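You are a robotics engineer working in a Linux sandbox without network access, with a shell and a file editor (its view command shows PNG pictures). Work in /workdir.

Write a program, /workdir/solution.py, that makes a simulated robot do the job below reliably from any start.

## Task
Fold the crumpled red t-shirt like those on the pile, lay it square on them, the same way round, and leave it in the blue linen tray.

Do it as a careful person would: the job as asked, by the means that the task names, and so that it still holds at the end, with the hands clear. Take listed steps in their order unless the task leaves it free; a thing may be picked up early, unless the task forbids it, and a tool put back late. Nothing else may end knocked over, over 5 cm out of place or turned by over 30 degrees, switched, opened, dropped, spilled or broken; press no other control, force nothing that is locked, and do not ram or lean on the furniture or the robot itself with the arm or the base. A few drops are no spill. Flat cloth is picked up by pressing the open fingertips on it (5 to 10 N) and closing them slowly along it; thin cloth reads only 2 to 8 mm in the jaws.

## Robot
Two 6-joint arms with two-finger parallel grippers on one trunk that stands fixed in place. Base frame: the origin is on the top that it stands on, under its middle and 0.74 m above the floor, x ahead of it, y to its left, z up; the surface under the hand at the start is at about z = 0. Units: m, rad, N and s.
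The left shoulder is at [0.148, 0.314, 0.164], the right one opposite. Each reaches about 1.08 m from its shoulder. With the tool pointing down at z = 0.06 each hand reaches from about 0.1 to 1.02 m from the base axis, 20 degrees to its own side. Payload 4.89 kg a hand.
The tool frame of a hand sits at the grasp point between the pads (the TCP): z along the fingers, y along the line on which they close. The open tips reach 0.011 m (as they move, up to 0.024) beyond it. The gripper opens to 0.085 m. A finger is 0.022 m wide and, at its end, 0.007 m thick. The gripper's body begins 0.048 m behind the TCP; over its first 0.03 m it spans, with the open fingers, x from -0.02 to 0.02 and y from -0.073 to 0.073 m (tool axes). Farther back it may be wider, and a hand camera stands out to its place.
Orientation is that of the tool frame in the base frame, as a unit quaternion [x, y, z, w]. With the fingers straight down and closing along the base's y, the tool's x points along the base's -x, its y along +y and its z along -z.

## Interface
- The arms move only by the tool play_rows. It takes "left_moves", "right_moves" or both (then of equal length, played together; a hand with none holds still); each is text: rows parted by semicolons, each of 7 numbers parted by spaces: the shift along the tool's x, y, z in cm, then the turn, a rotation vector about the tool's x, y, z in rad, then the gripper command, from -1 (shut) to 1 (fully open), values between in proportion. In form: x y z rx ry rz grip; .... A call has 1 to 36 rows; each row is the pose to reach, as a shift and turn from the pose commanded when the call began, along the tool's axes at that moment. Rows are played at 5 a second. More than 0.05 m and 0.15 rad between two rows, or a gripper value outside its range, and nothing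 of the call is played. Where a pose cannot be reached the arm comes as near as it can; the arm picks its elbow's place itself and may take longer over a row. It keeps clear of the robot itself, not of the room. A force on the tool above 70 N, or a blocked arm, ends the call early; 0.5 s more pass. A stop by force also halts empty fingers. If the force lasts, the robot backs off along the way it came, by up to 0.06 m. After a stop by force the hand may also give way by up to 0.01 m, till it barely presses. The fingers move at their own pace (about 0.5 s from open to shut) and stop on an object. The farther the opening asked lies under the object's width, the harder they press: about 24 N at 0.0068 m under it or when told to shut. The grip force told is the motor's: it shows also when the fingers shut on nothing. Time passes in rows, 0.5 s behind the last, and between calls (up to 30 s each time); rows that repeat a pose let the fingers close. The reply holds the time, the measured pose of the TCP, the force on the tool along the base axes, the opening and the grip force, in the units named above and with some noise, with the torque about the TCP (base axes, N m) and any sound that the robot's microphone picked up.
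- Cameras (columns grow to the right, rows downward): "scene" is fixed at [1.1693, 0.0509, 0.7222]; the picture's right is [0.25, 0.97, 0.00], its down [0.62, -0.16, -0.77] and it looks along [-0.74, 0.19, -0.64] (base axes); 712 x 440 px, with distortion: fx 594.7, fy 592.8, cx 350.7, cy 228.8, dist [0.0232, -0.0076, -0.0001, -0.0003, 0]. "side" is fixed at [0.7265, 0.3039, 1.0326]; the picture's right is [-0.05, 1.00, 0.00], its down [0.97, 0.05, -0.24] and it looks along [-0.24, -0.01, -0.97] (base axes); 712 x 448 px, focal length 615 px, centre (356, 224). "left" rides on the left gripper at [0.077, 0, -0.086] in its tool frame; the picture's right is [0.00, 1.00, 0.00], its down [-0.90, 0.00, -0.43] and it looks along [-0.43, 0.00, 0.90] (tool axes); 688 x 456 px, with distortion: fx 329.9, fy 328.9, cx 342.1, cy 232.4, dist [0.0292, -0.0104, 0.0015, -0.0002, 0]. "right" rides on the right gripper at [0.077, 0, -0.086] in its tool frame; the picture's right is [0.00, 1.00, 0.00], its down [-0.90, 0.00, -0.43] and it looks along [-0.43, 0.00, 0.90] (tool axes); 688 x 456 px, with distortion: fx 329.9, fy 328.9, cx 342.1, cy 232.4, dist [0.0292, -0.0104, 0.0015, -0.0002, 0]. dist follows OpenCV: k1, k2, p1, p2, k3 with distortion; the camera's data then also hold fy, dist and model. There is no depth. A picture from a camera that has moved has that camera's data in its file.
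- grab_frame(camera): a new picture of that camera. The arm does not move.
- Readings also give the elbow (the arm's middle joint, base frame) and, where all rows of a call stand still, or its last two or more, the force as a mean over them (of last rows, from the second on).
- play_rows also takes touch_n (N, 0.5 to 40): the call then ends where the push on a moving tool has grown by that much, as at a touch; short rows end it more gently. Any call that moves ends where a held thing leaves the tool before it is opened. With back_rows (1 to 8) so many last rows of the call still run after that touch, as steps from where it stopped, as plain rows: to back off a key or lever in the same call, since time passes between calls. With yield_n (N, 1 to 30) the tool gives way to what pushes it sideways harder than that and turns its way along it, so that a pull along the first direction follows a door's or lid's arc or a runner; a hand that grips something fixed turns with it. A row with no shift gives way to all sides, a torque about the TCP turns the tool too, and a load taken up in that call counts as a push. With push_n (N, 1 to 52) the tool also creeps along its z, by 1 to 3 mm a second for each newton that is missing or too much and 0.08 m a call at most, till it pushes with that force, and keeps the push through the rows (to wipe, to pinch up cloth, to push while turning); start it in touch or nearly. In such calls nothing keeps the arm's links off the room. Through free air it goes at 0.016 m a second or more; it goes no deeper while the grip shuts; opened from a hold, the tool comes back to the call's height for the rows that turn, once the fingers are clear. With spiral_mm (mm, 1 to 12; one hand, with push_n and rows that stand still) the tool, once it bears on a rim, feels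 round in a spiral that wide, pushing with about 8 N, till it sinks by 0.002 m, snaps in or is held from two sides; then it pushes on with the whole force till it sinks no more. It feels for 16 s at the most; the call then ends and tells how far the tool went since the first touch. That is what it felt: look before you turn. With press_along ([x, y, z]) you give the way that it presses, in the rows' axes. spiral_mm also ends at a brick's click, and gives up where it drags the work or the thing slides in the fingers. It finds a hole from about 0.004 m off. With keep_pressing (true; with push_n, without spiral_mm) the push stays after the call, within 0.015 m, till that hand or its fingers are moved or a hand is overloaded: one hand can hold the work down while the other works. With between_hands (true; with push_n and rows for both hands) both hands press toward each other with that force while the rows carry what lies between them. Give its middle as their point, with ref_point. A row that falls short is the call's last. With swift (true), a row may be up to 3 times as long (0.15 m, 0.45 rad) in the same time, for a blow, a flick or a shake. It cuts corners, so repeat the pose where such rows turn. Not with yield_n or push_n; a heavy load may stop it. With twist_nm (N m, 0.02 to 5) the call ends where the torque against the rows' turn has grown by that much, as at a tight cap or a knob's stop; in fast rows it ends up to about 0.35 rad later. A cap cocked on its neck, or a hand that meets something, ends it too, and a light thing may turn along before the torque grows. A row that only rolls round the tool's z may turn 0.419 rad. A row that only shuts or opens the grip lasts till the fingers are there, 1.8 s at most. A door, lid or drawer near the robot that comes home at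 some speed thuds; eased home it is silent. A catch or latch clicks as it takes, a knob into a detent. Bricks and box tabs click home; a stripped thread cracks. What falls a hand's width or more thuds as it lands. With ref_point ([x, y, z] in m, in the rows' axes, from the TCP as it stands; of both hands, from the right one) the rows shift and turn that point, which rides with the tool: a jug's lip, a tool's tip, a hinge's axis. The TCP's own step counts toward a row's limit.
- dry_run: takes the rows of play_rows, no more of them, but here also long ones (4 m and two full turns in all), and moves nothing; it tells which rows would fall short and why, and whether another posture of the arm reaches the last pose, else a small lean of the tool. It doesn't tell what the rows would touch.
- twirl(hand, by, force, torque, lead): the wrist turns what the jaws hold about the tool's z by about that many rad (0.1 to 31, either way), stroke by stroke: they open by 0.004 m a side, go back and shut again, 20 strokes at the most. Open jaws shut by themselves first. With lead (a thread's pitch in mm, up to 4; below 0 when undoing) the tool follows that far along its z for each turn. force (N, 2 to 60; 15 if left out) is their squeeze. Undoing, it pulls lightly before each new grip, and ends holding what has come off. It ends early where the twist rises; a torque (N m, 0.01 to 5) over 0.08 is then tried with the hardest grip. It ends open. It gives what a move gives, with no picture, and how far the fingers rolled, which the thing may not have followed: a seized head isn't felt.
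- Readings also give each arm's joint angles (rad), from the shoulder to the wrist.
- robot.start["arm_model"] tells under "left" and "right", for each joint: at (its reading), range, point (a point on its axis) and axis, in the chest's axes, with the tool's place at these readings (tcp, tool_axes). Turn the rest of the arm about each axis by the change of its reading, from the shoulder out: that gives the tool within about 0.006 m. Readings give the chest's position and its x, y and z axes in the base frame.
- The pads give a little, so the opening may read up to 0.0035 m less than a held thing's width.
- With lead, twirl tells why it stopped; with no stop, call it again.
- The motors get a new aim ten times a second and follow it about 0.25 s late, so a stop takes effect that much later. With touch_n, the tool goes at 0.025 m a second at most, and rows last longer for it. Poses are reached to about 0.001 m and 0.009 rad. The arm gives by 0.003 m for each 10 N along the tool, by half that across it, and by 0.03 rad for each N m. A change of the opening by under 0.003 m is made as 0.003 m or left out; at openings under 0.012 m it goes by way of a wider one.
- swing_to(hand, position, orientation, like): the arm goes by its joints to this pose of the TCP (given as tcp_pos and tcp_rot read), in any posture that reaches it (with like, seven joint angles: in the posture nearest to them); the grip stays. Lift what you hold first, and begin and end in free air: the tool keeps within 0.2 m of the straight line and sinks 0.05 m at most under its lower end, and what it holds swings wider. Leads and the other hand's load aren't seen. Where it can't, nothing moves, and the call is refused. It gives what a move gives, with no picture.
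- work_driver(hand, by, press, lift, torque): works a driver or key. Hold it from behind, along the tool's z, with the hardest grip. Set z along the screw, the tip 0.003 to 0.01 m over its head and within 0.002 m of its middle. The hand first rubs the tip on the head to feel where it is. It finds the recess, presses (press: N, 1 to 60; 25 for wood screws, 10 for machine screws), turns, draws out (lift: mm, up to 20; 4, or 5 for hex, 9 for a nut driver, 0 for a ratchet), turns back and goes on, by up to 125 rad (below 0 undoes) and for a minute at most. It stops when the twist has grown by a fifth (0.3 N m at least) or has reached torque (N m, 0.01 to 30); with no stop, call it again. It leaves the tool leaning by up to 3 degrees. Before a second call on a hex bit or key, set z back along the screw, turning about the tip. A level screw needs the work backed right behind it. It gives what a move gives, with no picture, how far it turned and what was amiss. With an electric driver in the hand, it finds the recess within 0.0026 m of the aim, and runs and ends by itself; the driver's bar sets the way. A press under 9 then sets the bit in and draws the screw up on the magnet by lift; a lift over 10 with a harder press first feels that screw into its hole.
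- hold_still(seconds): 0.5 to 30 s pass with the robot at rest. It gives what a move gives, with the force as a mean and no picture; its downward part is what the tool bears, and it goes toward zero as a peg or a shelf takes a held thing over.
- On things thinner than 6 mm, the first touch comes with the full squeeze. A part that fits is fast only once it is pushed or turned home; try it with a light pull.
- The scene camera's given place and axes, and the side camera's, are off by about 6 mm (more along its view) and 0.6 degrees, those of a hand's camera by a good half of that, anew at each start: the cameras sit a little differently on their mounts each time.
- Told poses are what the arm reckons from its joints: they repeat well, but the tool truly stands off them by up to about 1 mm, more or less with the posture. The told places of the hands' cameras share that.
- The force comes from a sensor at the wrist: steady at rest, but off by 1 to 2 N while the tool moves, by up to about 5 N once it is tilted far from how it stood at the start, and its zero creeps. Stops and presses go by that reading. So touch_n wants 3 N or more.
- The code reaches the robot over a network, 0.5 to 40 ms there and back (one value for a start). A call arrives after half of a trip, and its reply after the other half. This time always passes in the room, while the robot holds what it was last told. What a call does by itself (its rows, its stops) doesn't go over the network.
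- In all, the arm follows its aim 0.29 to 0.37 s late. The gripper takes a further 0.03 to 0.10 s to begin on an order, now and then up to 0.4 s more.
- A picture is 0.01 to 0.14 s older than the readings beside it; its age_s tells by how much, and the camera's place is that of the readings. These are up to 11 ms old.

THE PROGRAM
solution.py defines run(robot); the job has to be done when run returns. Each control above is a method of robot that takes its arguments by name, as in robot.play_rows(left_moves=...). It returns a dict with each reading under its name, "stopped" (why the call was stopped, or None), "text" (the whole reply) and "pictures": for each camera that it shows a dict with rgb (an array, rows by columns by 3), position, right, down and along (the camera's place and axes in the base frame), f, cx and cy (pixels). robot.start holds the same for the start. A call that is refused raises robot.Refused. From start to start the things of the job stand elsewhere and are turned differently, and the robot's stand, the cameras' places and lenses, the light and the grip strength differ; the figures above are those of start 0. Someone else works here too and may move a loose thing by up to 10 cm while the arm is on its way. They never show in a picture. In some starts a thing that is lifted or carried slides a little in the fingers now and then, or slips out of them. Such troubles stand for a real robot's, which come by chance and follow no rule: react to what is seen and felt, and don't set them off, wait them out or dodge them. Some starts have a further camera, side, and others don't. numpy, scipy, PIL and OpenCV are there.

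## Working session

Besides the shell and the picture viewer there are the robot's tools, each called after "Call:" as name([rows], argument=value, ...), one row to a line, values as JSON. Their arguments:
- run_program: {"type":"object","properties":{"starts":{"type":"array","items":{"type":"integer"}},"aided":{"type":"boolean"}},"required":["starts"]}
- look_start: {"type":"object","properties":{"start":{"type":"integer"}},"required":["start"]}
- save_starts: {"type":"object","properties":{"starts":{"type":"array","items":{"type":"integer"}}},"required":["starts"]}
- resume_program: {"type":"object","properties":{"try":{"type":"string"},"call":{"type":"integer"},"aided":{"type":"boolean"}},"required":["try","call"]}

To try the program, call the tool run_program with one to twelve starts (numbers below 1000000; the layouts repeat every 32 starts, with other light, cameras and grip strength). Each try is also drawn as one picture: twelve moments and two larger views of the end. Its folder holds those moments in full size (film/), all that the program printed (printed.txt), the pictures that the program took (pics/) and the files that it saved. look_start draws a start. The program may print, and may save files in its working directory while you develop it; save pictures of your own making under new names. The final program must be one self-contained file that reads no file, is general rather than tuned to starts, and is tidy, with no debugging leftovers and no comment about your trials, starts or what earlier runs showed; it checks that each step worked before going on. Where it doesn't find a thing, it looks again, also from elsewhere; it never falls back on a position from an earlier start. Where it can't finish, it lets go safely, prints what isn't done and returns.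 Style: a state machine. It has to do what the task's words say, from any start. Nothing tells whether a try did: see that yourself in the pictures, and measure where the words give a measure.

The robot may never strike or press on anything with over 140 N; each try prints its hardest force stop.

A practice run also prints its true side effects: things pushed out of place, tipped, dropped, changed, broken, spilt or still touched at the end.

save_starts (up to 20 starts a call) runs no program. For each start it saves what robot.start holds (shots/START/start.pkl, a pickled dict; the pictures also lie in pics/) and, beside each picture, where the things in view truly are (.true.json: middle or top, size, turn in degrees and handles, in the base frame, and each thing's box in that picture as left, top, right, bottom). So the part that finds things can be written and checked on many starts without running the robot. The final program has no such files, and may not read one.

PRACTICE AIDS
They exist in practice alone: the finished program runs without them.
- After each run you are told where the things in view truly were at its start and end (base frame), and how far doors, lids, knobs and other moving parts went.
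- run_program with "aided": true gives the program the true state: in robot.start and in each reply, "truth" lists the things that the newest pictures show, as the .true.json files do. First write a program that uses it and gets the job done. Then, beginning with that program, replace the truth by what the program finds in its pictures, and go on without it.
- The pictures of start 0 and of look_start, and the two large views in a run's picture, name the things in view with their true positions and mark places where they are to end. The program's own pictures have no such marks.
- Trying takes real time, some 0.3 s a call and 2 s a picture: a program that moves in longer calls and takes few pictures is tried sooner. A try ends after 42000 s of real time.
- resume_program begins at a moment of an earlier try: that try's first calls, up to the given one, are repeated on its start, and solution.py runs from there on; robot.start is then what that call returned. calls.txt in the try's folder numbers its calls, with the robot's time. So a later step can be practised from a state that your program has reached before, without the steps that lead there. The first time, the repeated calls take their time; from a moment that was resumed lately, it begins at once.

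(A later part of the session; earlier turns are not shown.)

```bash
cd /workdir; cat src/c_job.py | sed -n 1,520p
```

```text
# ---------------------------------------------------------------- where and how to lay the shirt

DIAGONAL = 0.7
# The pairs of corners from which the shirt hangs open, with the cost of the creases that each leaves.
HOLD_COSTS = {("hem", "hem"): 0, ("hem", "shoulder"): 0, ("hem", "sleeve"): 10}
PACKET = 0.362
WAIST = SHIRT_LENGTH - PACKET
# How far a pinch draws an edge in, and how much cloth it and the crease take up together.
PINCH, GATHER = 0.021, 0.036
# The opening of the fingers on all four layers of the half folded shirt.
FOUR_LAYERS = 0.0055
HOVER = 0.1
# The real seconds that the job may take, and the robot's seconds for folding the shirt once and for the last steps.
TIME_ALLOWED, ROUND, ENDING = 41000, 340, 110
# How often the shirt is folded at most, and how many troubles are put up with.
ROUNDS, PATIENCE = 6, 20
FAST, CARRY, SLOW = 0.55, 0.33, 0.15
HANG_PLACE = np.array([0.48, 0.0])
CAMERA = np.array([0.077, 0, -0.086 - FINGERTIP])
PLACES = Frame(*(lambda x, y, angle: (np.c_[x.ravel(), y.ravel()], angle.ravel()))(
    *np.meshgrid(np.arange(0.1, 0.85, 0.02), np.arange(-0.45, 0.55, 0.02), np.arange(-24, 24) * PI / 24)))

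# The path on which one side is folded in while the shirt is drawn flat.
FOLD_BACK = [(CARRY, 0.5, 0.62), (CARRY, 0.46, 0.42), (0.38, 0.24, 0.2), (0.25, 0.043, 0.115), (SLOW, 0.13, 0.075),
             (SLOW, 0.19, 0.012)]
# The hands' zigzag over the pile: speed, distance back from the last place, distance toward the collar, and height.
ZIGZAG = [(CARRY, 0.056, 0.008, 0.505), (0.2, 0.314, 0.008, 0.293), (0.2, 0.149, 0.004, 0.177),
          (0.2, 0.033, 0, 0.067), (0.1, 0, 0, 0.018)]
# How much farther out than on the table the hands end: the one at the shoulder, and the one at the waist.
LAST_OUTSETS = (0.034, 0.019)
# A hand scoops up all layers of a crease: how far in it grips, how much it is tilted, and how far it sweeps.
BITE, TILT, SWEEP = 0.036, 0.45, 0.027

# How a held shirt comes to lie: the hands' speed and places at each stage, the way that they draw it,
# the points that it then covers, and how far the opened fingers stroke on to unroll what they had gathered.
Layout = namedtuple("Layout", "stages way cover stroke", defaults=[0.0])
# A layout put somewhere, a name for the hold, and the places where the hands pinch.
Option = namedtuple("Option", "cost layout frame hold points", defaults=[None, None])
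# The half folded shirt: the places to take it by, the middle of its length, how far out its free side lies,
# and how far its collar lies toward the crease.
Packet = namedtuple("Packet", "grasps middle breadth collar")


def ramp(value, easy, limit):
    """A cost that begins at an easy value, grows steeply near a limit and has no bound a little beyond it."""
    square = np.maximum((value - easy) / (limit - easy), 0) ** 2
    return np.where(square > 1.5, np.inf, square + 2 * square * square * square)


def reach_effort(hand, point, height=0.0):
    """A rough cost of having a hand at a place."""
    own, other = (length(point - BASES[h][:2]) for h in (hand, OTHER[hand]))
    return (ramp(np.hypot(own, max(height - 0.16, 0)), 0.85, 1.04) + ramp(own, 0.34, 0.24)
            + ramp(other, 0.33, 0.2) + ramp(length(point), 0.3, 0.14) + 5 * ramp(point[..., 0], 0.2, -0.15))


def effort(left, right, heights=(0.0, 0.0)):
    """A rough cost of having both hands at places."""
    crossed = np.abs(wrap(bearing(left - right) - bearing((left + right) / 2 + [0.3, 0]) - PI / 2))
    return sum(map(reach_effort, HANDS, (left, right), heights)) + ramp(crossed, 0.7, 2.2)


def either_way(*pairs):
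    """The cost of taking both hands through pairs of places, whichever hand takes which."""
    return np.minimum(sum(effort(a, b) for a, b in pairs), sum(effort(b, a) for a, b in pairs))


def draw_path(depth):
    """The path that draws a shirt flat which hangs so deep: speed, distance short of the end, and height."""
    return [(CARRY, depth + 0.05, depth + 0.04), (CARRY, 0.86 * depth, 0.8 * depth), (0.38, 0.42 * depth, 0.35 * depth),
            (0.3, 0.06, 0.035), (SLOW, 0, 0.012)]


def drawn_flat(ends, way, path, cover):
    """The layout of a shirt that hangs by two points and is drawn over the table on a path toward their ends."""
    return Layout([(speed, lifted({hand: end - back * unit(way) for hand, end in ends.items()}, height))
                   for speed, back, height in path], way, cover)


def turned_over(starts, ends, rise, height):
    """The stages that take two held points over to their ends in low arcs."""
    return [(SLOW if angle > 3 else 0.28,
             {hand: np.array([*(start + (ends[hand] - start) * (1 - math.cos(angle)) / 2),
                              height + rise * length(ends[hand] - start) * math.sin(angle)])
              for hand, start in starts.items()}) for angle in np.linspace(0, PI, 7)[1:]]


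def rough_layouts(span):
    """The layouts of a shirt that is held by any two points."""
    depth = np.interp(span, [0.5, 0.72], [0.62, 0.47])
    cover = cover_points(np.array([[0, span / 2], [0, -span / 2], [-depth, -0.17], [-depth, 0.17]]))
    return [drawn_flat({"left": np.array([0, y]), "right": np.array([0, -y])}, 0.0, draw_path(depth), cover)
            for y in (span / 2, -span / 2)]


def hold_of(corners):
    """The kinds of two corners, if the shirt hangs open from them."""
    kinds, sides = zip(*sorted(corners))
    return kinds if kinds in HOLD_COSTS and (sides[0] == sides[1]) == (kinds[0] != kinds[1]) else None


def flat_layout(corners):
    """The layout of a shirt that is held by its hem or by one side."""
    ends = dict(zip(HANDS, map(grasp_place, corners)))
    way = bearing(ends["left"] - ends["right"]) + PI / 2
    way += PI * ((COVER.mean(0) - ends["left"]) @ unit(way) > 0)
    cover = COVER[(COVER - ends["left"]) @ unit(way) < 0.04]
    return drawn_flat(ends, way, draw_path(((ends["left"] - OUTLINE) @ unit(way)).max() - 0.015), cover)


def creased_layout(corners):
    """The layout of a shirt that is held by one side, which is folded in as it comes down."""
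    side = corners[0][1]
    ends = dict(zip(HANDS, map(grasp_place, corners)))
    cover = cover_points(folded_outline(side, 0))
    return drawn_flat(ends, side * PI / 2, FOLD_BACK, cover)._replace(stroke=-0.03)


def spanned(layout, span):
    """The layout with the hands a given distance apart."""
    stages = [(speed, spaced((ends["left"] + ends["right"])[:2] / 2, bearing(ends["left"] - ends["right"]), span,
                             ends["left"][2])) for speed, ends in layout.stages]
    return layout._replace(stages=stages)


def folded_places(places, side):
    """Where places on one side go when it is folded in."""
    return np.c_[places[:, 0], side * np.minimum(2 * SIDE_FOLD + GATHER - side * places[:, 1], SIDE_FOLD - 0.038)]


def hem_places(side):
    """Where the hem is pinched once one side is folded in."""
    return np.array([[INSET, side * (SIDE_FOLD - INSET)], [INSET, -side * 0.2]])


def raised_places(places):
    """Where places on the hem go when it is brought up over the waist, and a little farther if they fall short."""
    along = 2 * WAIST - GATHER - places[:, 0]
    return np.c_[along + np.clip(0.54 - along, 0, 0.02) + [0, 0.01], places[:, 1] + 0.004 * np.sign(places[0, 1])]


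def usual_packet(side):
    """The half folded shirt as it should be, held on its folded side at the shoulder and at the waist."""
    grasps = np.array([[0.56, side * (SIDE_FOLD - BITE)], [WAIST + 0.042, side * (SIDE_FOLD - BITE)]])
    return Packet(grasps, WAIST + PACKET / 2, HALF_OUTLINE[0, 1], 0.0)


def pile_layout(hands, side, packet):
    """The layout, in the pile's frame, of the half folded shirt that is held at two places on its crease."""
    along = packet.middle - packet.grasps[:, 0] + [-0.005, 0.002]
    across = side * packet.grasps[:, 1] + LAST_OUTSETS - np.clip(packet.collar, -0.02, 0.02) / 3
    lack = np.clip(HALF_OUTLINE[0, 1] - packet.breadth, -0.03, 0.015) / 2
    stages = [(speed, {hand: np.array([x - up, side * (y - back - lack * min(height / 0.3, 1)), PILE_TOP + height])
                       for hand, x, y in zip(hands, along, across)}) for speed, back, up, height in ZIGZAG]
    return Layout(stages, side * PI / 2, PILE_OUTLINE)


def stage_effort(points, frames):
    return effort(*(frames.world(points[hand]) for hand in HANDS), [points[hand][2] for hand in HANDS])


def placements(layout, room, goal):
    """Options of frames in which the shirt could be laid out, the best first."""
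    def kept(frames, cost):
        return Frame(frames.origin[cost < np.inf], frames.angle[cost < np.inf]), cost[cost < np.inf]

    way, across = unit(layout.way), unit(layout.way + PI / 2)
    farthest, *_, last = sorted((points for _, points in layout.stages), key=lambda points: points["left"][:2] @ way)
    frames = PLACES.moved(-layout.cover.mean(0))
    frames, cost = kept(frames, stage_effort(last, frames))
    for end in last.values():
        cost += ramp(room.free(frames.world(end)), 0.06, 0.02)
        cost += ramp(room.off_tray(frames.world(end[:2] - 0.1 * way)), 0.06, 0.02)
    frames, cost = kept(frames, cost + stage_effort(farthest, frames))
    spread = (layout.cover - farthest["left"][:2]) @ across
    curtain = frames.world(farthest["left"][:2] + np.linspace(spread.min(), spread.max(), 9)[:, None, None] * across)
    cost += 3 * ramp(off_robot(curtain).min(0), 0.16, 0.06) + ramp(room.off_counter(curtain).min(0), 0.15, 0.05)
    frames, cost = kept(frames, cost)
    points = frames.world(layout.cover[:, None])
    off = (room.on_table(points) < 0).mean(0)
    cost += 3 * ramp(off, 0, 0.3) + 25 * off
    cost += 3 * ramp(room.off_tray(points).min(0), 0.04, -0.03) + 3 * ramp(off_robot(points).min(0), 0.05, 0.01)
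    frames, cost = kept(frames, cost)
    cost += goal(frames)
    return [Option(cost[k], layout, Frame(frames.origin[k], frames.angle[k]))
            for k in np.argsort(cost)[:36:3] if cost[k] < np.inf]


def trail_lines(hand, room):
    """Frames along whose x a hand could trail the shirt, whose far end comes to lie a little past their origin."""
    start, end = PLACES.world([-0.08, 0]), PLACES.world([0.7, 0])
    cost = reach_effort(hand, start, 0.82) + ramp(-end[:, 0], -0.35, -0.15)
    cost += 2 * ramp(room.on_table(start), 0.12, -0.03)
    cost += 3 * ramp(room.on_table(end), 0.06, -0.12) + 4 * ramp(room.off_tray(PLACES.world([0.47, 0])), 0.2, 0.04)
    for x in (0.02, 0.3):
        cost += effort(**{hand: end, OTHER[hand]: PLACES.world([x, 0])}) ** 2 / 2
    for x in (-0.02, 0.14, 0.3):
        cost += 2 * ramp(room.free(PLACES.world([x, 0])), 0.15, 0.04)
    for x in (0.4, 0.55, 0.7):
        cost += ramp(off_robot(PLACES.world([x, 0])), 0.22, 0.1)
    return [Frame(PLACES.origin[k], PLACES.angle[k]) for k in np.argsort(cost)[:30:2] if cost[k] < np.inf]


def pair_step(speed, left, right, grip=SHUT, tilt=None, rests=False, pause=0.0):
    """A step of both hands, which head along the line between them; a tilt points their fingers off it that way."""
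    yaw = wrap(bearing(np.subtract(left, right)), PI / 2)
    leans = ANY_LEAN if tilt is None else BOTH_TIPS_DOWN + [0, np.dot(tilt, unit(yaw + PI / 2))]
    return Step(speed, {hand: Aim(point, yaw, grip, leans, rests) for hand, point in zip(HANDS, (left, right))}, pause)


def lifted(points, height):
    return {hand: np.array([*point[:2], height]) for hand, point in points.items()}


def shifted(points, across, rise=0.0):
    return {hand: point + [*across, rise] for hand, point in points.items()}


def descent(points, grip=AJAR, tilt=(0, 0)):
    """Steps that bring the open fingers of both hands down on two places."""
    return [pair_step(speed, **shifted(points, (0, 0), rise), grip=grip, tilt=tilt, rests=True)
            for speed, rise in [(FAST, HOVER), (0.25, 0.025), (0.08, 0)]]


def square_on(steps):
    return [step._replace(aims={hand: aim._replace(square=True) for hand, aim in step.aims.items()}) for step in steps]


def spaced(middle, angle, span, height):
    return lifted({"left": middle + unit(angle) * span / 2, "right": middle - unit(angle) * span / 2}, height)


def carry_steps(points, middle, target, clearance):
    """Steps that lift two held points above the middle of the cloth and swing them round to above a target."""
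    (start, line), (end, final) = (((p["left"] + p["right"])[:2] / 2, (p["left"] - p["right"])[:2])
                                   for p in (points, target))
    first, last = wrap(bearing(line), PI / 2), wrap(bearing(final), PI / 2)
    route = [(start + 0.4 * (middle - start), first, 0.3)]
    route += [(middle + share * (end - middle), first + share * (last - first), 1) for share in np.linspace(0, 1, 4)]
    steps = []
    for centre, angle, rise in route:
        ends = spaced(centre, angle, length(line) + rise * (length(final) - length(line)), 0)
        for hand in HANDS:
            ends[hand][2] = (1 - rise) * points[hand][2] + rise * (target[hand][2] + clearance)
        steps.append(pair_step(CARRY, **ends))
    return steps


def placed_stages(layout, frame):
    return [(speed, {hand: np.array([*frame.world(p), p[2]]) for hand, p in ends.items()})
            for speed, ends in layout.stages]


def lay_legs(option):
    """Legs that let the held shirt down and let go of it."""
    stages, stroke = placed_stages(option.layout, option.frame), option.layout.stroke
    onward = stroke * unit(option.frame.angle + option.layout.way)
    release = [(SLOW, 0, 0, NARROW, 0.4), (SLOW, 0.15, 0.005, NARROW, 0), (0.1, 1, 0.005, NARROW, 0)]
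    release = (release if stroke else [(SLOW, 0, 0, AJAR, 0.35)]) + [(CARRY, 1, 0.11, AJAR, 0)]
    return [[pair_step(speed, **ends) for speed, ends in stages],
            [pair_step(speed, **shifted(stages[-1][1], share * onward, rise), grip=grip, pause=pause)
             for speed, share, rise, grip, pause in release]]


def hanging_legs(points, middle, option, slack=0.0):
    """Legs that hang the shirt from two held points above where it is to be let down, do so, and let go of it.

    The hands get no farther apart on the way there than they are at first.
    """
    ends = placed_stages(option.layout, option.frame)[0][1]
    line = ends["left"] - ends["right"]
    span = min(length(line) - slack, length(points["left"] - points["right"]) + 0.01)
    target = spaced((ends["left"] + ends["right"])[:2] / 2, bearing(line), span, ends["left"][2])
    carry = carry_steps(points, middle, target, 0.03) + [pair_step(0.07, **target)] * (not slack)
    return [carry, *lay_legs(option)]


def drape_legs(points, inward, layout, pile, last_tilt):
    """Legs that scoop up a crease at two points, peel it off the table, carry it to the pile, drape it and let go."""
    stages = placed_stages(layout, pile)
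    back, peeled = -unit(pile.angle + layout.way), shifted(points, 0.1 * inward, 0.17)
    peel = [pair_step(SLOW, **shifted(points, 0.005 * inward, 0.04), tilt=TILT * inward),
            pair_step(0.25, **peeled, tilt=TILT * inward)]
    carry = carry_steps(peeled, (peeled["left"] + peeled["right"])[:2] / 2 + 0.1 * inward, stages[0][1], 0.04)
    tilt = last_tilt * back
    down = [pair_step(speed, **ends, tilt=tilt if k > 2 else None) for k, (speed, ends) in enumerate(stages)]
    let_go = [pair_step(speed, **shifted(stages[-1][1], -away * back, rise), grip=NARROW, tilt=lean, pause=pause)
              for speed, away, rise, lean, pause in [(SLOW, 0, 0.004, tilt, 0.4), (0.08, 0.03, 0.025, tilt, 0),
                                                     (CARRY, 0.02, 0.11, None, 0)]]
    scoop = descent(shifted(points, -SWEEP * inward, -0.001), WIDE, TILT * inward)
    return [square_on(scoop), square_on(peel),
            carry + [down[0]._replace(speed=0.12, pause=0.6)], down[1:], let_go]


def push_ways(tray, target, gap):
    """Ways to set the open fingertips beside the tray and push it toward a frame, with a slight slant and turn at most.

    On its left the hand leans over the tray, as the counter overhangs there. Also returns the frame that results.
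    """
    shift = tray.local(target.origin)
    axis = np.abs(shift).argmax()
    way, end = np.eye(2)[axis] * np.sign(shift), abs(shift[axis])
    shift = np.where(way, shift, shift.clip(-end / 4, end / 4))
    turn = np.clip(target.angle - tray.angle, -end / 3, end / 3)
    lean, slant, aside = (0.42, 0.24, 0.02) if way[1] < 0 else (-0.12, -0.1, 0)

    def pushed(share):
        return Frame(tray.world(share * shift), tray.angle + share * turn)

    def at(flip, speed, ahead, height, pause=0.0):
        frame = pushed(max(ahead, 0) / end)
        side = Frame(frame.world([aside, 0] - shift / end * (TRAY_HALF[axis] + 0.0115)), frame.angle + bearing(way))
        aim = Aim([*side.world([min(ahead, 0) + slant * height, 0]), height], side.angle + flip, WIDE,
                  np.array([[-lean * math.cos(flip), 0]]), True)
        return Step(speed, {"left": aim}, pause)

    legs = [[(FAST, -0.008, 0.19), (0.25, -gap, 0.05)], [(0.1, -gap, 0.002)],
            [(0.1, end, 0.002, 0.25), (0.1, end - 0.02, 0.006), (0.3, end - 0.03, 0.19)]]
    return [[[at(flip, *step) for step in leg] for leg in legs] for flip in (0, PI)], pushed(1)


def camera_aim(place, target, yaw):
    """The aim that puts a hand's camera at a place, with a target in the part of its picture that is clear."""
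    offset = Frame(place[:2], yaw).local(target)
    lean = math.atan2(length(offset), place[2]) * unit(bearing(offset)) + [-0.22, 0]
    point = place - attitude(np.array([[0, 0, 0, yaw, *lean]])).apply(CAMERA)[0]
    return Aim(point, yaw, OPEN, lean[None])


def reach_steps(hand, place, yaw, height):
    """Steps that bring one hand's open fingers down on a place, while the other hand goes to rest."""
    steps = [Step(speed, {hand: Aim([*place, height + rise], yaw, AJAR, BOTH_TIPS_DOWN, True)})
             for speed, rise in [(FAST, 0.15), (0.25, 0.027), (0.08, 0)]]
    steps[0].aims[OTHER[hand]] = rest_aim(OTHER[hand])
    return steps


def swing_steps(hand, points, yaw, pause=0.0):
    """Steps that take one holding hand through points, while the other hand goes to rest."""
    steps = [Step(CARRY, {hand: Aim(point, yaw, SHUT)}) for point in points]
    return [Step(CARRY, {**steps[0].aims, OTHER[hand]: rest_aim(OTHER[hand])}, pause), *steps[1:]]


def rest_aim(hand):
    return Aim(BASES[hand] + [0.34, 0, 0.26], 0.0, OPEN)


# ---------------------------------------------------------------- the job

class Job:
    """The state machine: each state does one step and returns the next state."""

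    def __init__(self, robot):
        self.robot, self.began = robot, time.monotonic()
        fixed = [p["position"] for name, p in robot.start["pictures"].items() if name not in HANDS]
        self.room = Room(fixed)
        self.arms = Arms(robot, self.room)
        self.home = self.pile = None
        self.cramped = False
        self.cloth = self.shirt = self.laid = self.side = self.hem = self.packet = self.carriers = None
        self.holder = self.line = self.span = self.option = self.finals = None
        self.expected = HANG_PLACE
        self.corners, self.holds, self.tried = {}, [], []
        self.trailings = self.scoops = self.drapes = self.misses = 0
        self.restart = self.survey
        self.undone = {"folded": "the shirt is not folded on the pile"}

    def late(self, seconds):
        """Whether so many more of the robot's seconds, at the pace so far, would overrun the time allowed."""
        clock = self.arms.reply["clock"] - self.robot.start["clock"]
        return (time.monotonic() - self.began) * (1 + seconds / max(clock, 60)) > TIME_ALLOWED

    # ------------------------------------------------------------ looking

    def look(self, targets, height, keep=(), aside=(0, 0)):
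        """Views from above some targets, one for each hand named; the other hand rests or keeps still."""
        for pull, drop, turn in itertools.product((0, 0.08, 0.16, 0.26), (0, 0.07), (PI / 2, 2.3, 0.5)):
            aims = {hand: rest_aim(hand) for hand in HANDS if hand not in keep}
            for hand, target in targets.items():
                outward = target - BASES[hand][:2]
                place = target + aside - unit(bearing(outward)) * pull * np.sign(length(outward) - 0.4)
                aims[hand] = camera_aim(np.array([*place, height - drop]), target, turn * np.sign(BASES[hand][1]))
            try:
                self.arms.go(Step(FAST, aims), period=2 * PI)
            except NoWay:
                continue
            return [View(self.robot.grab_frame(camera=hand)["pictures"][hand], hand, self.arms) for hand in targets]
        raise NoWay("there is no place to look from")

    def look_around(self, centre, height=0.68, spread=0.17):
        centre = np.clip(centre, [0.3, -0.25], [0.7, 0.3])
        return self.look({"left": centre + [0, spread], "right": centre - [0, spread]}, height)

    def see_cloth(self, height=0.68, spread=0.17):
        """Looks where the shirt is expected, and again from above what shows of it if that is not all."""
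        views = self.look_around(self.expected, height, spread)
        if tray_strays(views, self.room):
            self.follow_tray()
        for centre in ([0.35, 0.2], [0.6, -0.15], None):
            try:
                self.cloth = Cloth(views, self.room)
                if self.cloth.hidden < 0.0005 or centre is None:
                    break
                centre = (self.cloth.centre + centre) / 2
            except Unseen:
                if centre is None:
                    raise
            views += self.look_around(centre)
        self.expected = self.cloth.centre
        return self.cloth

    def see_far_end(self):
        """Finds the place to take the trailing shirt by, from more places along it if need be."""
        hand, line, views = OTHER[self.holder], self.line, []
        for along in (0.2, 0.4, 0.0):
            with suppress(Unseen, NoWay):
                views += self.look({hand: line.world([along, 0])}, 0.6, keep=[self.holder])
                cloth = Cloth(views, self.room)
                tip = cloth.rim[(cloth.rim @ line.x).argmin()]
                if sample(cloth.clear, tip - 0.02 * line.x) > 0.5:
                    return cloth.grasp_near(tip, line.angle + PI, 0.01)
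        raise Unseen("the shirt's far end is not in sight")

    def see_tray(self):
        """Finds the tray from above its right side, where the pile does not hide its rim."""
        for height in (0.62, 0.7, 0.55):
            views = self.look({"left": self.room.tray.origin}, height, aside=(0, -0.09))
            tray, seen = find_tray(views, self.room.tray)
            self.room.tray = headed(tray, self.room.tray)
            if seen > 0.95:
                break
        return views

    def follow_tray(self):
        """Finds the tray again; if someone else has moved it, it belongs where they put it."""
        before = self.room.tray
        views = self.see_tray()
        tray = self.room.tray
        if length(tray.origin - before.origin) > 0.025:
            turn = tray.angle - before.angle
            self.home, self.pile = (Frame(tray.world(before.local(frame.origin)), frame.angle + turn)
                                    for frame in (self.home, self.pile))
        return views

    # ------------------------------------------------------------ handling

    def first(self, choices, legs, **settings):
        """The first of some choices whose legs the arms can serve, with these planned."""
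        for choice in choices:
            try:
                return choice, self.arms.plan(*legs(choice), **settings)[1]
            except NoWay:
                continue
        raise NoWay("the arms cannot make the move")

    def choose(self, options, legs, **settings):
        """The cheapest option whose legs the arms can serve, with these planned."""
        return self.first(sorted(options, key=lambda option: option.cost)[:16], legs, **settings)

    def easiest(self, ways, **settings):
        """The one of some ways to make a move, each given as legs of steps, that strains the arms least, planned."""
        def cost(legs):
            try:
                return self.arms.plan(*legs, **settings)[0]
            except NoWay:
                return np.inf

        return self.arms.plan(*min(ways, key=cost), **settings)[1]

    def stretch(self, limit):
        """Moves the hands apart until the cloth between them is taut; returns their distance."""
        left, right = map(self.arms.point, HANDS)
        angle = bearing(left - right)

        def legs(aside):
            return [[pair_step(0.05, **spaced((left + right)[:2] / 2 + aside * unit(angle), angle, limit, left[2]))]]

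        self.arms.follow(self.first((0, 0.025, -0.025, 0.05, -0.05), legs)[1][0], touch_n=4)
        return length(self.arms.point("left") - self.arms.point("right"))

    def lay(self, option, legs):
        """Follows legs that end with letting go of the shirt, and notes how it should lie."""
        arms = self.arms
        for leg in legs[:-1]:
            arms.follow(leg)
        self.shirt, self.expected = option.frame, option.frame.world(option.layout.cover.mean(0))
        self.laid = np.array([arms.point(hand)[:2] for hand in HANDS])
        self.holds.append(option.hold)
        arms.holding.clear()
        arms.follow(legs[-1])

    def turn_over(self, options):
        """Pinches two places of the lying shirt and turns them over by the cheapest option, which it returns."""
        option, legs = self.choose(options, lambda option: [descent(option.points), *lay_legs(option)],
                                   twists=(0, -0.6, 0.6, PI / 2))
        self.arms.follow(legs[0])
        self.arms.pinch(HANDS, unit(option.frame.angle + option.layout.way))
        self.lay(option, legs[1:])
        return option

    def fold_options(self, shirt, places, targets, arc, cover, hold, cost=0.0):
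        """Options for turning two places of the lying shirt over to their targets, with either hand at each."""
        options, way = [], bearing((targets - places).mean(0))
        for hands in (HANDS, HANDS[::-1]):
            starts, ends = dict(zip(hands, places + PINCH * unit(way))), dict(zip(hands, targets))
            total = cost + sum(effort(**{hand: shirt.world(p[hand]) for hand in HANDS}) for p in (starts, ends))
            points = lifted(dict(zip(hands, shirt.world(places))), 0.002)
            if min(self.room.free(shirt.world(places))) > 0.003:
                layout = Layout(turned_over(starts, ends, *arc), way, cover, 0.045)
                options.append(Option(total, layout, shirt, hold, points))
        return options

    def move_tray(self, target, tolerance=0.022):
        """Pushes the tray with the left hand's fingertips to a place; past the arm's foot, by way of its home."""
        ends = self.home.local([self.room.tray.origin, target])
        if ends[:, 0].min() < -0.2 and length(ends).min() > 0.03 and length(ends[0] - ends[1]) > 0.2:
            self.move_tray(self.home.origin, 0.03)
        gaps = itertools.cycle((0.01, 0.017, 0.005))
```

```bash
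cd /workdir; cat src/c_job.py | sed -n 520,980p
```

```text
        gaps = itertools.cycle((0.01, 0.017, 0.005))
        gap = next(gaps)
        for _ in range(5):
            views = self.see_tray()
            tray = self.room.tray
            if np.abs(tray.local(target)).max() < tolerance:
                return views
            ways, pushed = push_ways(tray, Frame(target, self.home.angle), gap)
            approach, sink, push = self.easiest(ways, period=2 * PI, room=self.room.for_pushing())
            self.arms.follow(approach)
            if self.arms.follow(sink, touch_n=6) and self.arms.lowest("left") > 0.006:
                gap = next(gaps)
                self.arms.go(Step(SLOW, {"left": self.arms.here("left", self.arms.backward("left", 0.12))}),
                             room=self.room.for_pushing())
                continue
            self.arms.follow(push)
            self.room.tray = pushed
        raise Trouble("the tray does not go where it is pushed")

    # ------------------------------------------------------------ what makes a place good for the next step

    def diagonal_goal(self, frames):
        """A doubled shirt should have each end of its fold, and the corner opposite, where the hands can take them."""
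        sides = [(frames.world([0, y * self.span / 2]), frames.world([-0.42, y * 0.12])) for y in (-1, 1)]
        return sum(np.minimum(3 * ramp(self.room.free(far), 0.05, -0.05) + 2 * either_way((end, far)), 8)
                   for end, far in sides)

    def open_goal(self, frames, face_up):
        """A shirt that is only spread should lie where the hands can take it again and lay it on its face."""
        cost = np.full(len(frames.angle), 25.0)
        for corners, options in self.finals.items():
            if options:
                places = [frames.world(grasp_place((kind, -side if face_up else side))) for kind, side in corners]
                grasp = 2 * effort(*places) + sum(ramp(self.room.free(place), 0.05, 0.015) for place in places)
                cost = np.minimum(cost, grasp + options[0].cost + HOLD_COSTS[hold_of(corners)])
        return cost + 8

    def flat_goal(self, frames, corners):
        """A shirt on its face should lie where a side can be folded in; a held shoulder lets its sleeve fall over."""
        costs = []
        for side in [side for side in (1, -1) if ("shoulder", side) not in corners]:
            places = np.array([grasp_place((kind, side)) for kind in ("hem", "sleeve")])
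            starts, ends = (frames.world(p[:, None]) for p in (places, folded_places(places, side)))
            cost = either_way(starts, ends) + 2 * ramp(self.room.free(starts), 0.06, 0.012).sum(0)
            open_to = cost < np.inf
            cost[open_to] += self.fold_goal(Frame(frames.origin[open_to], frames.angle[open_to]), side)
            costs.append(cost)
        again = sum((length(frames.world(PRINT) - old.world(PRINT)) < 0.1)
                    & (np.abs(wrap(frames.angle - old.angle)) < 0.3) for old in self.tried)
        return np.min(costs, 0) + 0.7 * again ** 2

    def fold_goal(self, frames, side):
        """A shirt with one side folded in should lie where its hem can be brought up and its crease be taken."""
        hem = hem_places(side)
        hem, ends = (frames.world(places[:, None]) for places in (hem, raised_places(hem)))
        top = frames.world(np.array([[SHIRT_LENGTH, 0.07], [SHIRT_LENGTH, -0.07], [SHOULDER, side * SIDE_FOLD],
                                     [SHOULDER, -side * SIDE_FOLD]])[:, None])
        cost = either_way(hem, ends) + 2 * ramp(self.room.free(hem), 0.08, 0.015).sum(0)
        return cost + 2 * ramp(self.room.free(top), 0.06, 0.0).sum(0) + self.docks(frames, side)[1].min(0)

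    def docks(self, shirts, side):
        """Places for the tray, with the hands that take half folded shirts there, and their costs for each shirt."""
        rim = shirts.world(rim_points(folded_outline(side, WAIST), 0.12)[:, None])
        grasps, wrists = (shirts.world(usual_packet(side).grasps[:, None] + [0, side * out]) for out in (0.03, 0.1))
        ways, costs = [], []
        for hands, shift in itertools.product((HANDS, HANDS[::-1]), np.arange(0, 0.4, 0.03)):
            dock = self.home.moved([0, -shift])
            cost = sum(8 * reach_effort(hand, dock.world(points[hand]), points[hand][2])
                       for _, points in pile_layout(hands, side, usual_packet(side)).stages for hand in HANDS)
            cost += 2 * shift + 0.5 * (shift > 0)
            if cost < np.inf or not ways:
                ways.append((dock, hands))
                costs.append(cost + effort(**dict(zip(hands, grasps)))
                             + 3 * ramp(outside_box(dock.local(rim), TRAY_HALF).min(0), 0.07, 0.01)
                             + 3 * ramp(outside_box(dock.local(wrists), TRAY_HALF).min(0), 0.06, 0.01))
        return ways, np.array(costs)

    def plan_drape(self, hands, pile, room):
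        points = lifted(dict(zip(hands, self.shirt.world(self.packet.grasps))), 0.0)
        legs = partial(drape_legs, points, -self.side * self.shirt.y, pile_layout(hands, self.side, self.packet), pile)
        return self.first((0.45, 0.2, 0), legs, twists=(0, -0.25, 0.25, -0.45, 0.45), room=room)[1]

    def last_holds(self):
        """Options for laying the shirt on its face, by the corners that the left and the right hand hold."""
        holds = [corners for corners in itertools.permutations(CORNERS, 2) if hold_of(corners)]
        if self.cramped:
            return {corners: placements(creased_layout(corners), self.room, partial(self.fold_goal, side=corners[0][1]))
                    for corners in holds if hold_of(corners) == ("hem", "shoulder")}
        return {corners: placements(flat_layout(corners), self.room, partial(self.flat_goal, corners=corners))
                for corners in holds}

    def berth(self):
        """Where the tray waits while the shirt is spread: at home, or beside the left arm's foot if room is short."""
        table = self.room.table
        x, y = table.local(BASES["left"]) + [0.06, 0.275]
        return table.world([x, max(y, table.local(self.home.origin)[1])]) if self.cramped else self.home.origin

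    def tray_away(self):
        return np.abs(self.room.tray.local(self.berth())).max() > 0.07

    # ------------------------------------------------------------ states

    def survey(self):
        """Finds the table, the tray and the pile."""
        views = self.look_around(np.array([0.45, 0.05]), 0.72, 0.24)
        try:
            self.room.tray = find_tray(views)[0]
        except Unseen:
            views += self.look_around(np.array([0.3, 0.3])) + self.look_around(np.array([0.6, -0.2]))
            self.room.tray = find_tray(views)[0]
        above = self.see_tray()
        self.pile = find_pile(above, self.room.tray)
        self.room.tray = self.home = headed(self.room.tray, self.pile)
        self.room.table, self.room.table_half = find_table(views + above, self.home)
        self.cramped = all(options[0].cost > 60 for options in self.last_holds().values() if options)
        self.restart = self.make_room
        self.cloth = Cloth(views + above, self.room)
        self.expected = self.cloth.centre
        return self.pull_out if self.cloth.area < 0.12 and not self.cramped else self.make_room

    def assess(self):
        """Looks how the shirt lies and chooses what to do with it."""
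        try:
            cloth = self.see_cloth()
        except Unseen:
            return self.take_back
        laid, self.laid, self.trailings = self.laid, None, 0
        drawn = laid is not None and self.holds[-1] in HOLD_COSTS
        angles = [self.shirt.angle] if drawn else np.arange(12) * PI / 6
        outlines = [OUTLINE] + [fallen(OUTLINE, side) for side in (1, -1) if drawn]
        shirt, likeness = cloth.match(outlines, angles) if cloth.area > 0.2 else (None, 0)
        if likeness > (0.7 if drawn else 0.8):
            self.shirt, misfit = cloth.align(shirt, BODY_RIM)
            self.corners = cloth.corners(self.shirt)
            if not (self.cramped or cloth.face_up or np.any(misfit > np.where(BODY_RIM[:, 0] > 0.5, 0.025, 0.085))):
                return self.fold_side
        else:
            self.corners = {} if laid is None else cloth.as_laid(laid, 0.86 if drawn or self.cramped else 0.72)
        return self.spread if len(self.corners) > 1 else self.pull_out

    def pull_out(self):
        """Pinches a tip of the heap and lifts it."""
        if self.cloth.area < 0.12:
            self.see_cloth(0.5, 0.13)
        tips = [(self.cloth.grasp_near(tip, way, 0.01), way) for tip, way in self.cloth.tips()]
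        hems = [(place, bearing(place - self.cloth.centre)) for (kind, _), place in self.corners.items()
                if kind == "hem" and place is not None]
        choices = [(hem, "left") for hem in hems] + list(itertools.product(tips[self.misses % 3:] + tips, HANDS))
        choices = [(tip, hand) for tip, hand in choices if self.room.free(tip[0]) > 0.01]

        def legs(choice):
            (place, way), hand = choice
            above = [*(place + self.cloth.centre) / 2, 0.3]
            return reach_steps(hand, place, way, 0.003), swing_steps(hand, [above], way)

        (_, self.holder), (approach, rise) = self.first(choices, legs, twists=(0, -0.5, 0.5, -1, 1))
        self.arms.follow(approach)
        self.arms.pinch([self.holder])
        self.arms.follow(rise)
        return self.put_down if self.tray_away() else self.trail

    def trail(self):
        """Hangs the shirt from one hand and trails it on the table, so that its lowest corner ends farthest off."""
        hand = self.holder
        self.trailings += 1

        def legs(line):
            points = [[*line.world([x, 0]), z] for x, z in [(-0.08, 0.82), (0.3, 0.52), (0.6, 0.3), (0.7, 0.27)]]
            return [swing_steps(hand, points, bearing(line.world([0.3, 0]) - BASES[hand][:2]), 0.6)]

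        self.line, (leg,) = self.first(trail_lines(hand, self.room), legs, twists=(0, -0.8, 0.8, PI / 2), loose=[hand])
        self.arms.follow(leg)
        return self.take_far_end

    def take_far_end(self):
        """Takes the trailing end with the free hand and stretches the shirt between the hands."""
        arms, hand = self.arms, OTHER[self.holder]
        held = {self.holder: arms.point(self.holder), hand: np.array([*self.see_far_end(), 0.003])}
        span = min(length(held["left"] - held["right"]) + 0.05, 0.74)
        hopeful = span > 0.6 or self.trailings > 2
        down = [Step(step.speed, {hand: step.aims[hand]}) for step in descent(held)]
        hang = carry_steps(held, HANG_PLACE, spaced(HANG_PLACE, PI / 2, span if hopeful else 0.3, 0.62), 0)
        approach, hang = arms.plan(down, hang, twists=(0, -0.8, 0.8, PI / 2), loose=[self.holder])[1]
        arms.follow(approach)
        arms.pinch([hand])
        arms.follow(hang)
        if hopeful:
            self.span = self.stretch(0.82) - 0.025
            if self.span > DIAGONAL or self.trailings > 2:
                return self.lay_open
        return self.let_hang(hand)

    def let_hang(self, hand):
        """Leaves the shirt that both hands hold to one of them."""
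        arms = self.arms
        line = arms.point("left") - arms.point("right")
        if length(line) > 0.33:
            arms.go(pair_step(CARRY, **spaced(HANG_PLACE, bearing(line), 0.3, 0.7)))
        arms.release([OTHER[hand]])
        self.holder = hand
        return self.trail

    def lay_open(self):
        """Lays the shirt down from the two corners by which it is stretched."""
        options = [option._replace(hold="diagonal") for layout in rough_layouts(self.span)
                   for option in placements(layout, self.room, self.diagonal_goal)]
        points = {hand: self.arms.point(hand) for hand in HANDS}
        self.lay(*self.choose(options, partial(hanging_legs, points, HANG_PLACE)))
        return self.assess

    def spread(self):
        """Hangs the shirt from two corners, if it can so that it comes to lie on its face."""
        places = {name: p for name, p in self.corners.items() if p is not None and self.room.free(p) > 0.008}
        self.finals = self.last_holds()
        options = []
        for names, mirror in itertools.product(itertools.permutations(places, 2), (1, -1)):
            hold, face_up = hold_of(names), self.cloth.face_up == (mirror > 0)
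            cost = effort(*(places[name] for name in names)) + HOLD_COSTS.get(hold, np.inf)
            cost += 2 * max(self.holds[-3:].count(hold) - 1, 0)
            if cost < np.inf:
                corners = tuple((kind, side * mirror) for kind, side in names)
                found = [] if face_up else self.finals.get(corners, [])
                if not found and not self.cramped:
                    found = placements(flat_layout(corners), self.room, partial(self.open_goal, face_up=face_up))
                points = lifted(dict(zip(HANDS, (places[name] for name in names))), 0.003)
                options += [option._replace(cost=cost + option.cost + 0.3 * rank, hold=hold, points=points)
                            for rank, option in enumerate(found)]
        middle = np.clip(self.cloth.centre, HANG_PLACE - [0.06, 0.2], HANG_PLACE + 0.1)
        try:
            self.option, legs = self.choose(
                options, lambda option: [descent(option.points), *hanging_legs(option.points, middle, option, 0.04)],
                twists=(0, -0.7, 0.7, PI / 2))
        except NoWay:
            return self.pull_out
        self.arms.follow(legs[0])
        self.arms.pinch(HANDS)
        self.arms.follow(legs[1])
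        return self.draw_flat

    def draw_flat(self):
        """Stretches the hanging shirt and draws it over the table until it lies flat."""
        ends = self.option.layout.stages[0][1]
        span = length(ends["left"] - ends["right"])
        taut = min(self.stretch(span + 0.04) - 0.015, span + 0.01)
        if taut < span - 0.11:
            return self.let_hang("left")
        options = [self.option._replace(layout=spanned(self.option.layout, width)) for width in (taut, taut - 0.025)]
        self.lay(*self.first(options, lay_legs))
        self.tried.append(self.shirt)
        self.side = int(np.sign(self.option.layout.way))
        return self.fold_hem if self.cramped else self.assess

    def fold_side(self):
        """Folds one side in over the back, by its hem corner and its sleeve."""
        options = []
        for side in (1, -1):
            places = [self.corners.get((kind, side)) for kind in ("hem", "sleeve")]
            if all(place is not None for place in places) and side * self.shirt.local(places[1])[1] > 0.29:
                shirt = self.cloth.straightened(self.shirt, side)
                places = shirt.local(places)
                cost = min(self.fold_goal(Frame([shirt.origin], np.array([shirt.angle])), side)[0], 99)
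                options += self.fold_options(shirt, places, folded_places(places, side), (0.27, 0.012),
                                             folded_outline(side, 0), side, cost)
        try:
            self.side = self.turn_over(options).hold
        except NoWay:
            return self.spread
        return self.fold_hem

    def fold_hem(self):
        """Checks the folded side, and brings the hem up to the shoulders."""
        cloth, side = self.see_cloth(), self.side
        outline = folded_outline(side, 0)
        shirt, likeness = cloth.match([outline, fallen(outline, -side)], [self.shirt.angle])
        self.shirt = shirt = cloth.squared(shirt, side, (0.06, 0.18, 0.3, 0.42, 0.54))
        self.corners = {name: place for name, place in cloth.corners(shirt).items() if name[1] != side}
        if likeness < 0.85 or cloth.face_up or cloth.lettered or abs(cloth.collar(shirt)) > 0.028:
            return self.spread
        places = hem_places(side)
        places[1, 1] = -side * min(cloth.edge(shirt, (0.07, 0), (0, -side)) - 0.025, 0.2)
        places[:, 0] = [0.12 - cloth.edge(shirt, (0.12, y), (-1, 0)) + INSET for y in places[:, 1]]
        try:
            self.turn_over(self.fold_options(shirt, places, raised_places(places), (0.3, 0.018),
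                                             folded_outline(side, WAIST), "waist"))
        except NoWay:
            return self.spread
        self.hem, self.scoops = max(self.laid, key=lambda place: side * shirt.local(place)[1]), 0
        return self.measure

    def measure(self):
        """Checks the half folded shirt and finds the places to take it by."""
        self.restart = self.make_room
        cloth, side = self.see_cloth(0.55, 0.13), self.side
        outline = folded_outline(side, WAIST)
        shirt, likeness = cloth.match([outline, fallen(outline, -side)], [self.shirt.angle])
        if likeness < 0.8:
            raise Trouble("the hem is not folded up neatly")
        angle = np.clip(self.shirt.angle, shirt.angle - 0.07, shirt.angle + 0.07)
        shirt = Frame(shirt.world(PRINT), angle).moved(-PRINT)
        self.shirt = shirt = cloth.squared(shirt, side, (0.35, 0.41, 0.47, 0.53, 0.59), 0.02)
        waists = [0.45 - cloth.edge(shirt, (0.45, side * y), (-1, 0)) for y in (0.1, -0.1)]
        shoulder = np.clip(shirt.local(self.hem)[0] + 0.024, 0.56, 0.575) - 0.014 * self.scoops
        bite = BITE + 0.004 * self.scoops
        grasps = [(x, side * (min(cloth.edge(shirt, (x, 0), (0, side)), SIDE_FOLD + 0.004) - bite))
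                  for x in (shoulder, waists[0] + 0.042)]
        breadth, collar = cloth.edge(shirt, (waists[1] + 0.045, 0), (0, -side)), side * cloth.collar(shirt)
        self.packet = Packet(np.array(grasps), (SHIRT_LENGTH + np.mean(waists)) / 2, breadth,
                             collar if abs(collar) < 0.04 else 0.0)
        return self.fetch_tray

    def fetch_tray(self):
        """Brings the tray to a place where both hands can drape the shirt on its pile."""
        self.follow_tray()
        ways, costs = self.docks(self.shirt, self.side)
        room = copy.copy(self.room)
        for k in np.argsort(costs[:, 0])[:min(np.isfinite(costs).sum(), 10)]:
            room.tray, self.carriers = ways[k]
            with suppress(NoWay):
                self.plan_drape(self.carriers, room.tray, room)
                self.pile = find_pile(self.move_tray(room.tray.origin), self.room.tray)
                self.plan_drape(self.carriers, self.pile, self.room)
                return self.drape
        self.tried += [self.shirt] * 2
        raise NoWay("the arms cannot take the shirt to the pile")

    def drape(self):
        """Lifts the shirt by its folded side and lets it down on the pile in a zigzag that tucks the other under."""
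        arms = self.arms
        approach, peel, *legs = self.plan_drape(self.carriers, self.pile, self.room)
        self.scoops += 1
        if self.scoops < 3:
            self.restart = self.measure
        arms.follow(approach)
        arms.pinch(HANDS, -self.side * self.shirt.y, 4)
        arms.follow(peel)
        if self.scoops < 3 and (min(map(arms.gap, HANDS)) < FOUR_LAYERS or self.left_behind()):
            arms.follow(Leg(raised(peel.poses[::-1], [0.006]), peel.seconds[-1] - peel.seconds[::-1]))
            arms.release()
            return self.measure
        self.restart = self.make_room
        self.lay(Option(0, Layout([], 0, PILE_OUTLINE), self.pile, "crease"), legs)
        self.drapes += 1
        self.restart = self.check
        return self.check

    def left_behind(self):
        """Whether cloth still lies where the shoulder was before the folded side was peeled off the table."""
        hand = self.carriers[0]
        plan = Plan([View(self.robot.grab_frame(camera=hand)["pictures"][hand], hand, self.arms)], 0.006)
        spot = self.shirt.world(inner_points(box([0.04, 0.02]), 0.005) + [0.56, self.side * 0.11])
        return sample(plan.red, spot).mean() > 0.5 * sample(plan.seen, spot).mean()

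    def check(self):
        """Looks whether the shirt lies square on the pile; if not, and while there is time, it is folded anew."""
        flaws = packet_flaws(self.follow_tray(), self.pile)
        worst = max(flaws, key=flaws.get)
        if flaws[worst] < 0.9 + 0.1 * self.drapes:
            del self.undone["folded"]
        elif self.drapes == ROUNDS or self.late(ROUND):
            self.undone["folded"] = f"the shirt lies on the pile, but {worst}"
        else:
            print(f"check: {worst}")
            self.restart = self.make_room
            return self.take_back
        return self.finish

    def take_back(self):
        """Feels for the shirt on the pile, pinches it and lifts it off."""
        arms = self.arms
        spots = np.roll([(-0.1, -0.08), (0.0, 0.0), (0.1, 0.08), (0.1, -0.08), (-0.1, 0.08)], -self.misses, 0)

        def legs(choice):
            place, hand = choice
            down = reach_steps(hand, place, self.pile.angle, PILE_TOP + 0.05)
            sink = Step(0.1, {hand: down[-1].aims[hand]._replace(point=[*place, PILE_TOP + 0.003])})
            return down, [sink], swing_steps(hand, [[*place, 0.3]], self.pile.angle)

        (_, hand), (approach, sink, rise) = self.first(itertools.product(self.pile.world(spots), HANDS), legs,
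                                                       room=self.room.for_pushing())
        arms.follow(approach)
        arms.follow(sink, touch_n=4)
        arms.pinch([hand])
        arms.follow(rise)
        return self.put_down

    def put_down(self):
        """Lets the shirt down in a heap where the table has the most room."""
        arms = self.arms
        hand = max(arms.holding, key=lambda holder: arms.point(holder)[2])
        if len(arms.holding) > 1:
            arms.release([OTHER[hand]])
        places = np.unique(PLACES.origin, axis=0)
        cost = reach_effort(hand, places, 0.6) + length(places - HANG_PLACE)
        cost -= 20 * np.minimum(self.room.free(places), 0.25)

        def legs(choice):
            place, height = choice
            above = arms.point(hand)[:2] + 0.2 * (place - arms.point(hand)[:2])
            return [swing_steps(hand, [[*above, height], [*place, height], [*place, 0.14]], arms.pose[hand][YAW])]

        choices = itertools.product(places[np.argsort(cost)[:40:8]], (0.72, 0.55, 0.4))
        (self.expected, _), (leg,) = self.first(choices, legs, twists=(0, -0.8, 0.8, PI / 2), loose=[hand])
        arms.follow(leg)
        arms.release([hand])
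        return self.restart

    def make_room(self):
        """Pushes the tray out of the way of the spreading."""
        if self.tray_away():
            self.follow_tray()
            self.move_tray(self.berth(), 0.07)
        return self.assess

    def finish(self):
        """Puts the tray back and takes the hands away."""
        self.restart = self.finish
        if self.home is not None and length(self.room.tray.origin - self.home.origin) > 0.022:
            self.undone["tray"] = "the tray is not back in its place"
            self.move_tray(self.home.origin)
        self.undone.pop("tray", None)
        self.arms.go(Step(FAST, {hand: rest_aim(hand) for hand in HANDS}), period=2 * PI)

    def recover(self):
        """Goes on with the shirt if one hand still holds it aloft; otherwise lets go and begins again with a look."""
        arms = self.arms
        self.laid = None
        aloft = [hand for hand in arms.holding if arms.point(hand)[2] > 0.15]
        if not aloft or self.misses > PATIENCE:
            arms.release()
            return self.restart
        if len(aloft) > 1 or self.trailings > 3 or self.tray_away():
            return self.put_down
        self.holder = aloft[0]
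        arms.release([OTHER[self.holder]])
        return self.trail

    def step(self, state):
        """Runs a state and returns the next one, or nothing once the job has ended."""
        beginnings = self.survey, self.make_room, self.assess, self.spread, self.take_back
        if state in beginnings and (self.late(ENDING) or self.misses >= PATIENCE):
            return self.finish
        try:
            return state()
        except Exception as trouble:
            print(f"{state.__name__}: {trouble}")
            self.misses += 1
            return self.recover if self.misses < PATIENCE + 5 else None


def run(robot):
    job = Job(robot)
    state = job.survey
    while state:
        state = job.step(state)
    print("not done: " + "; ".join(job.undone.values()) if job.undone else "the shirt lies folded on the pile")
```

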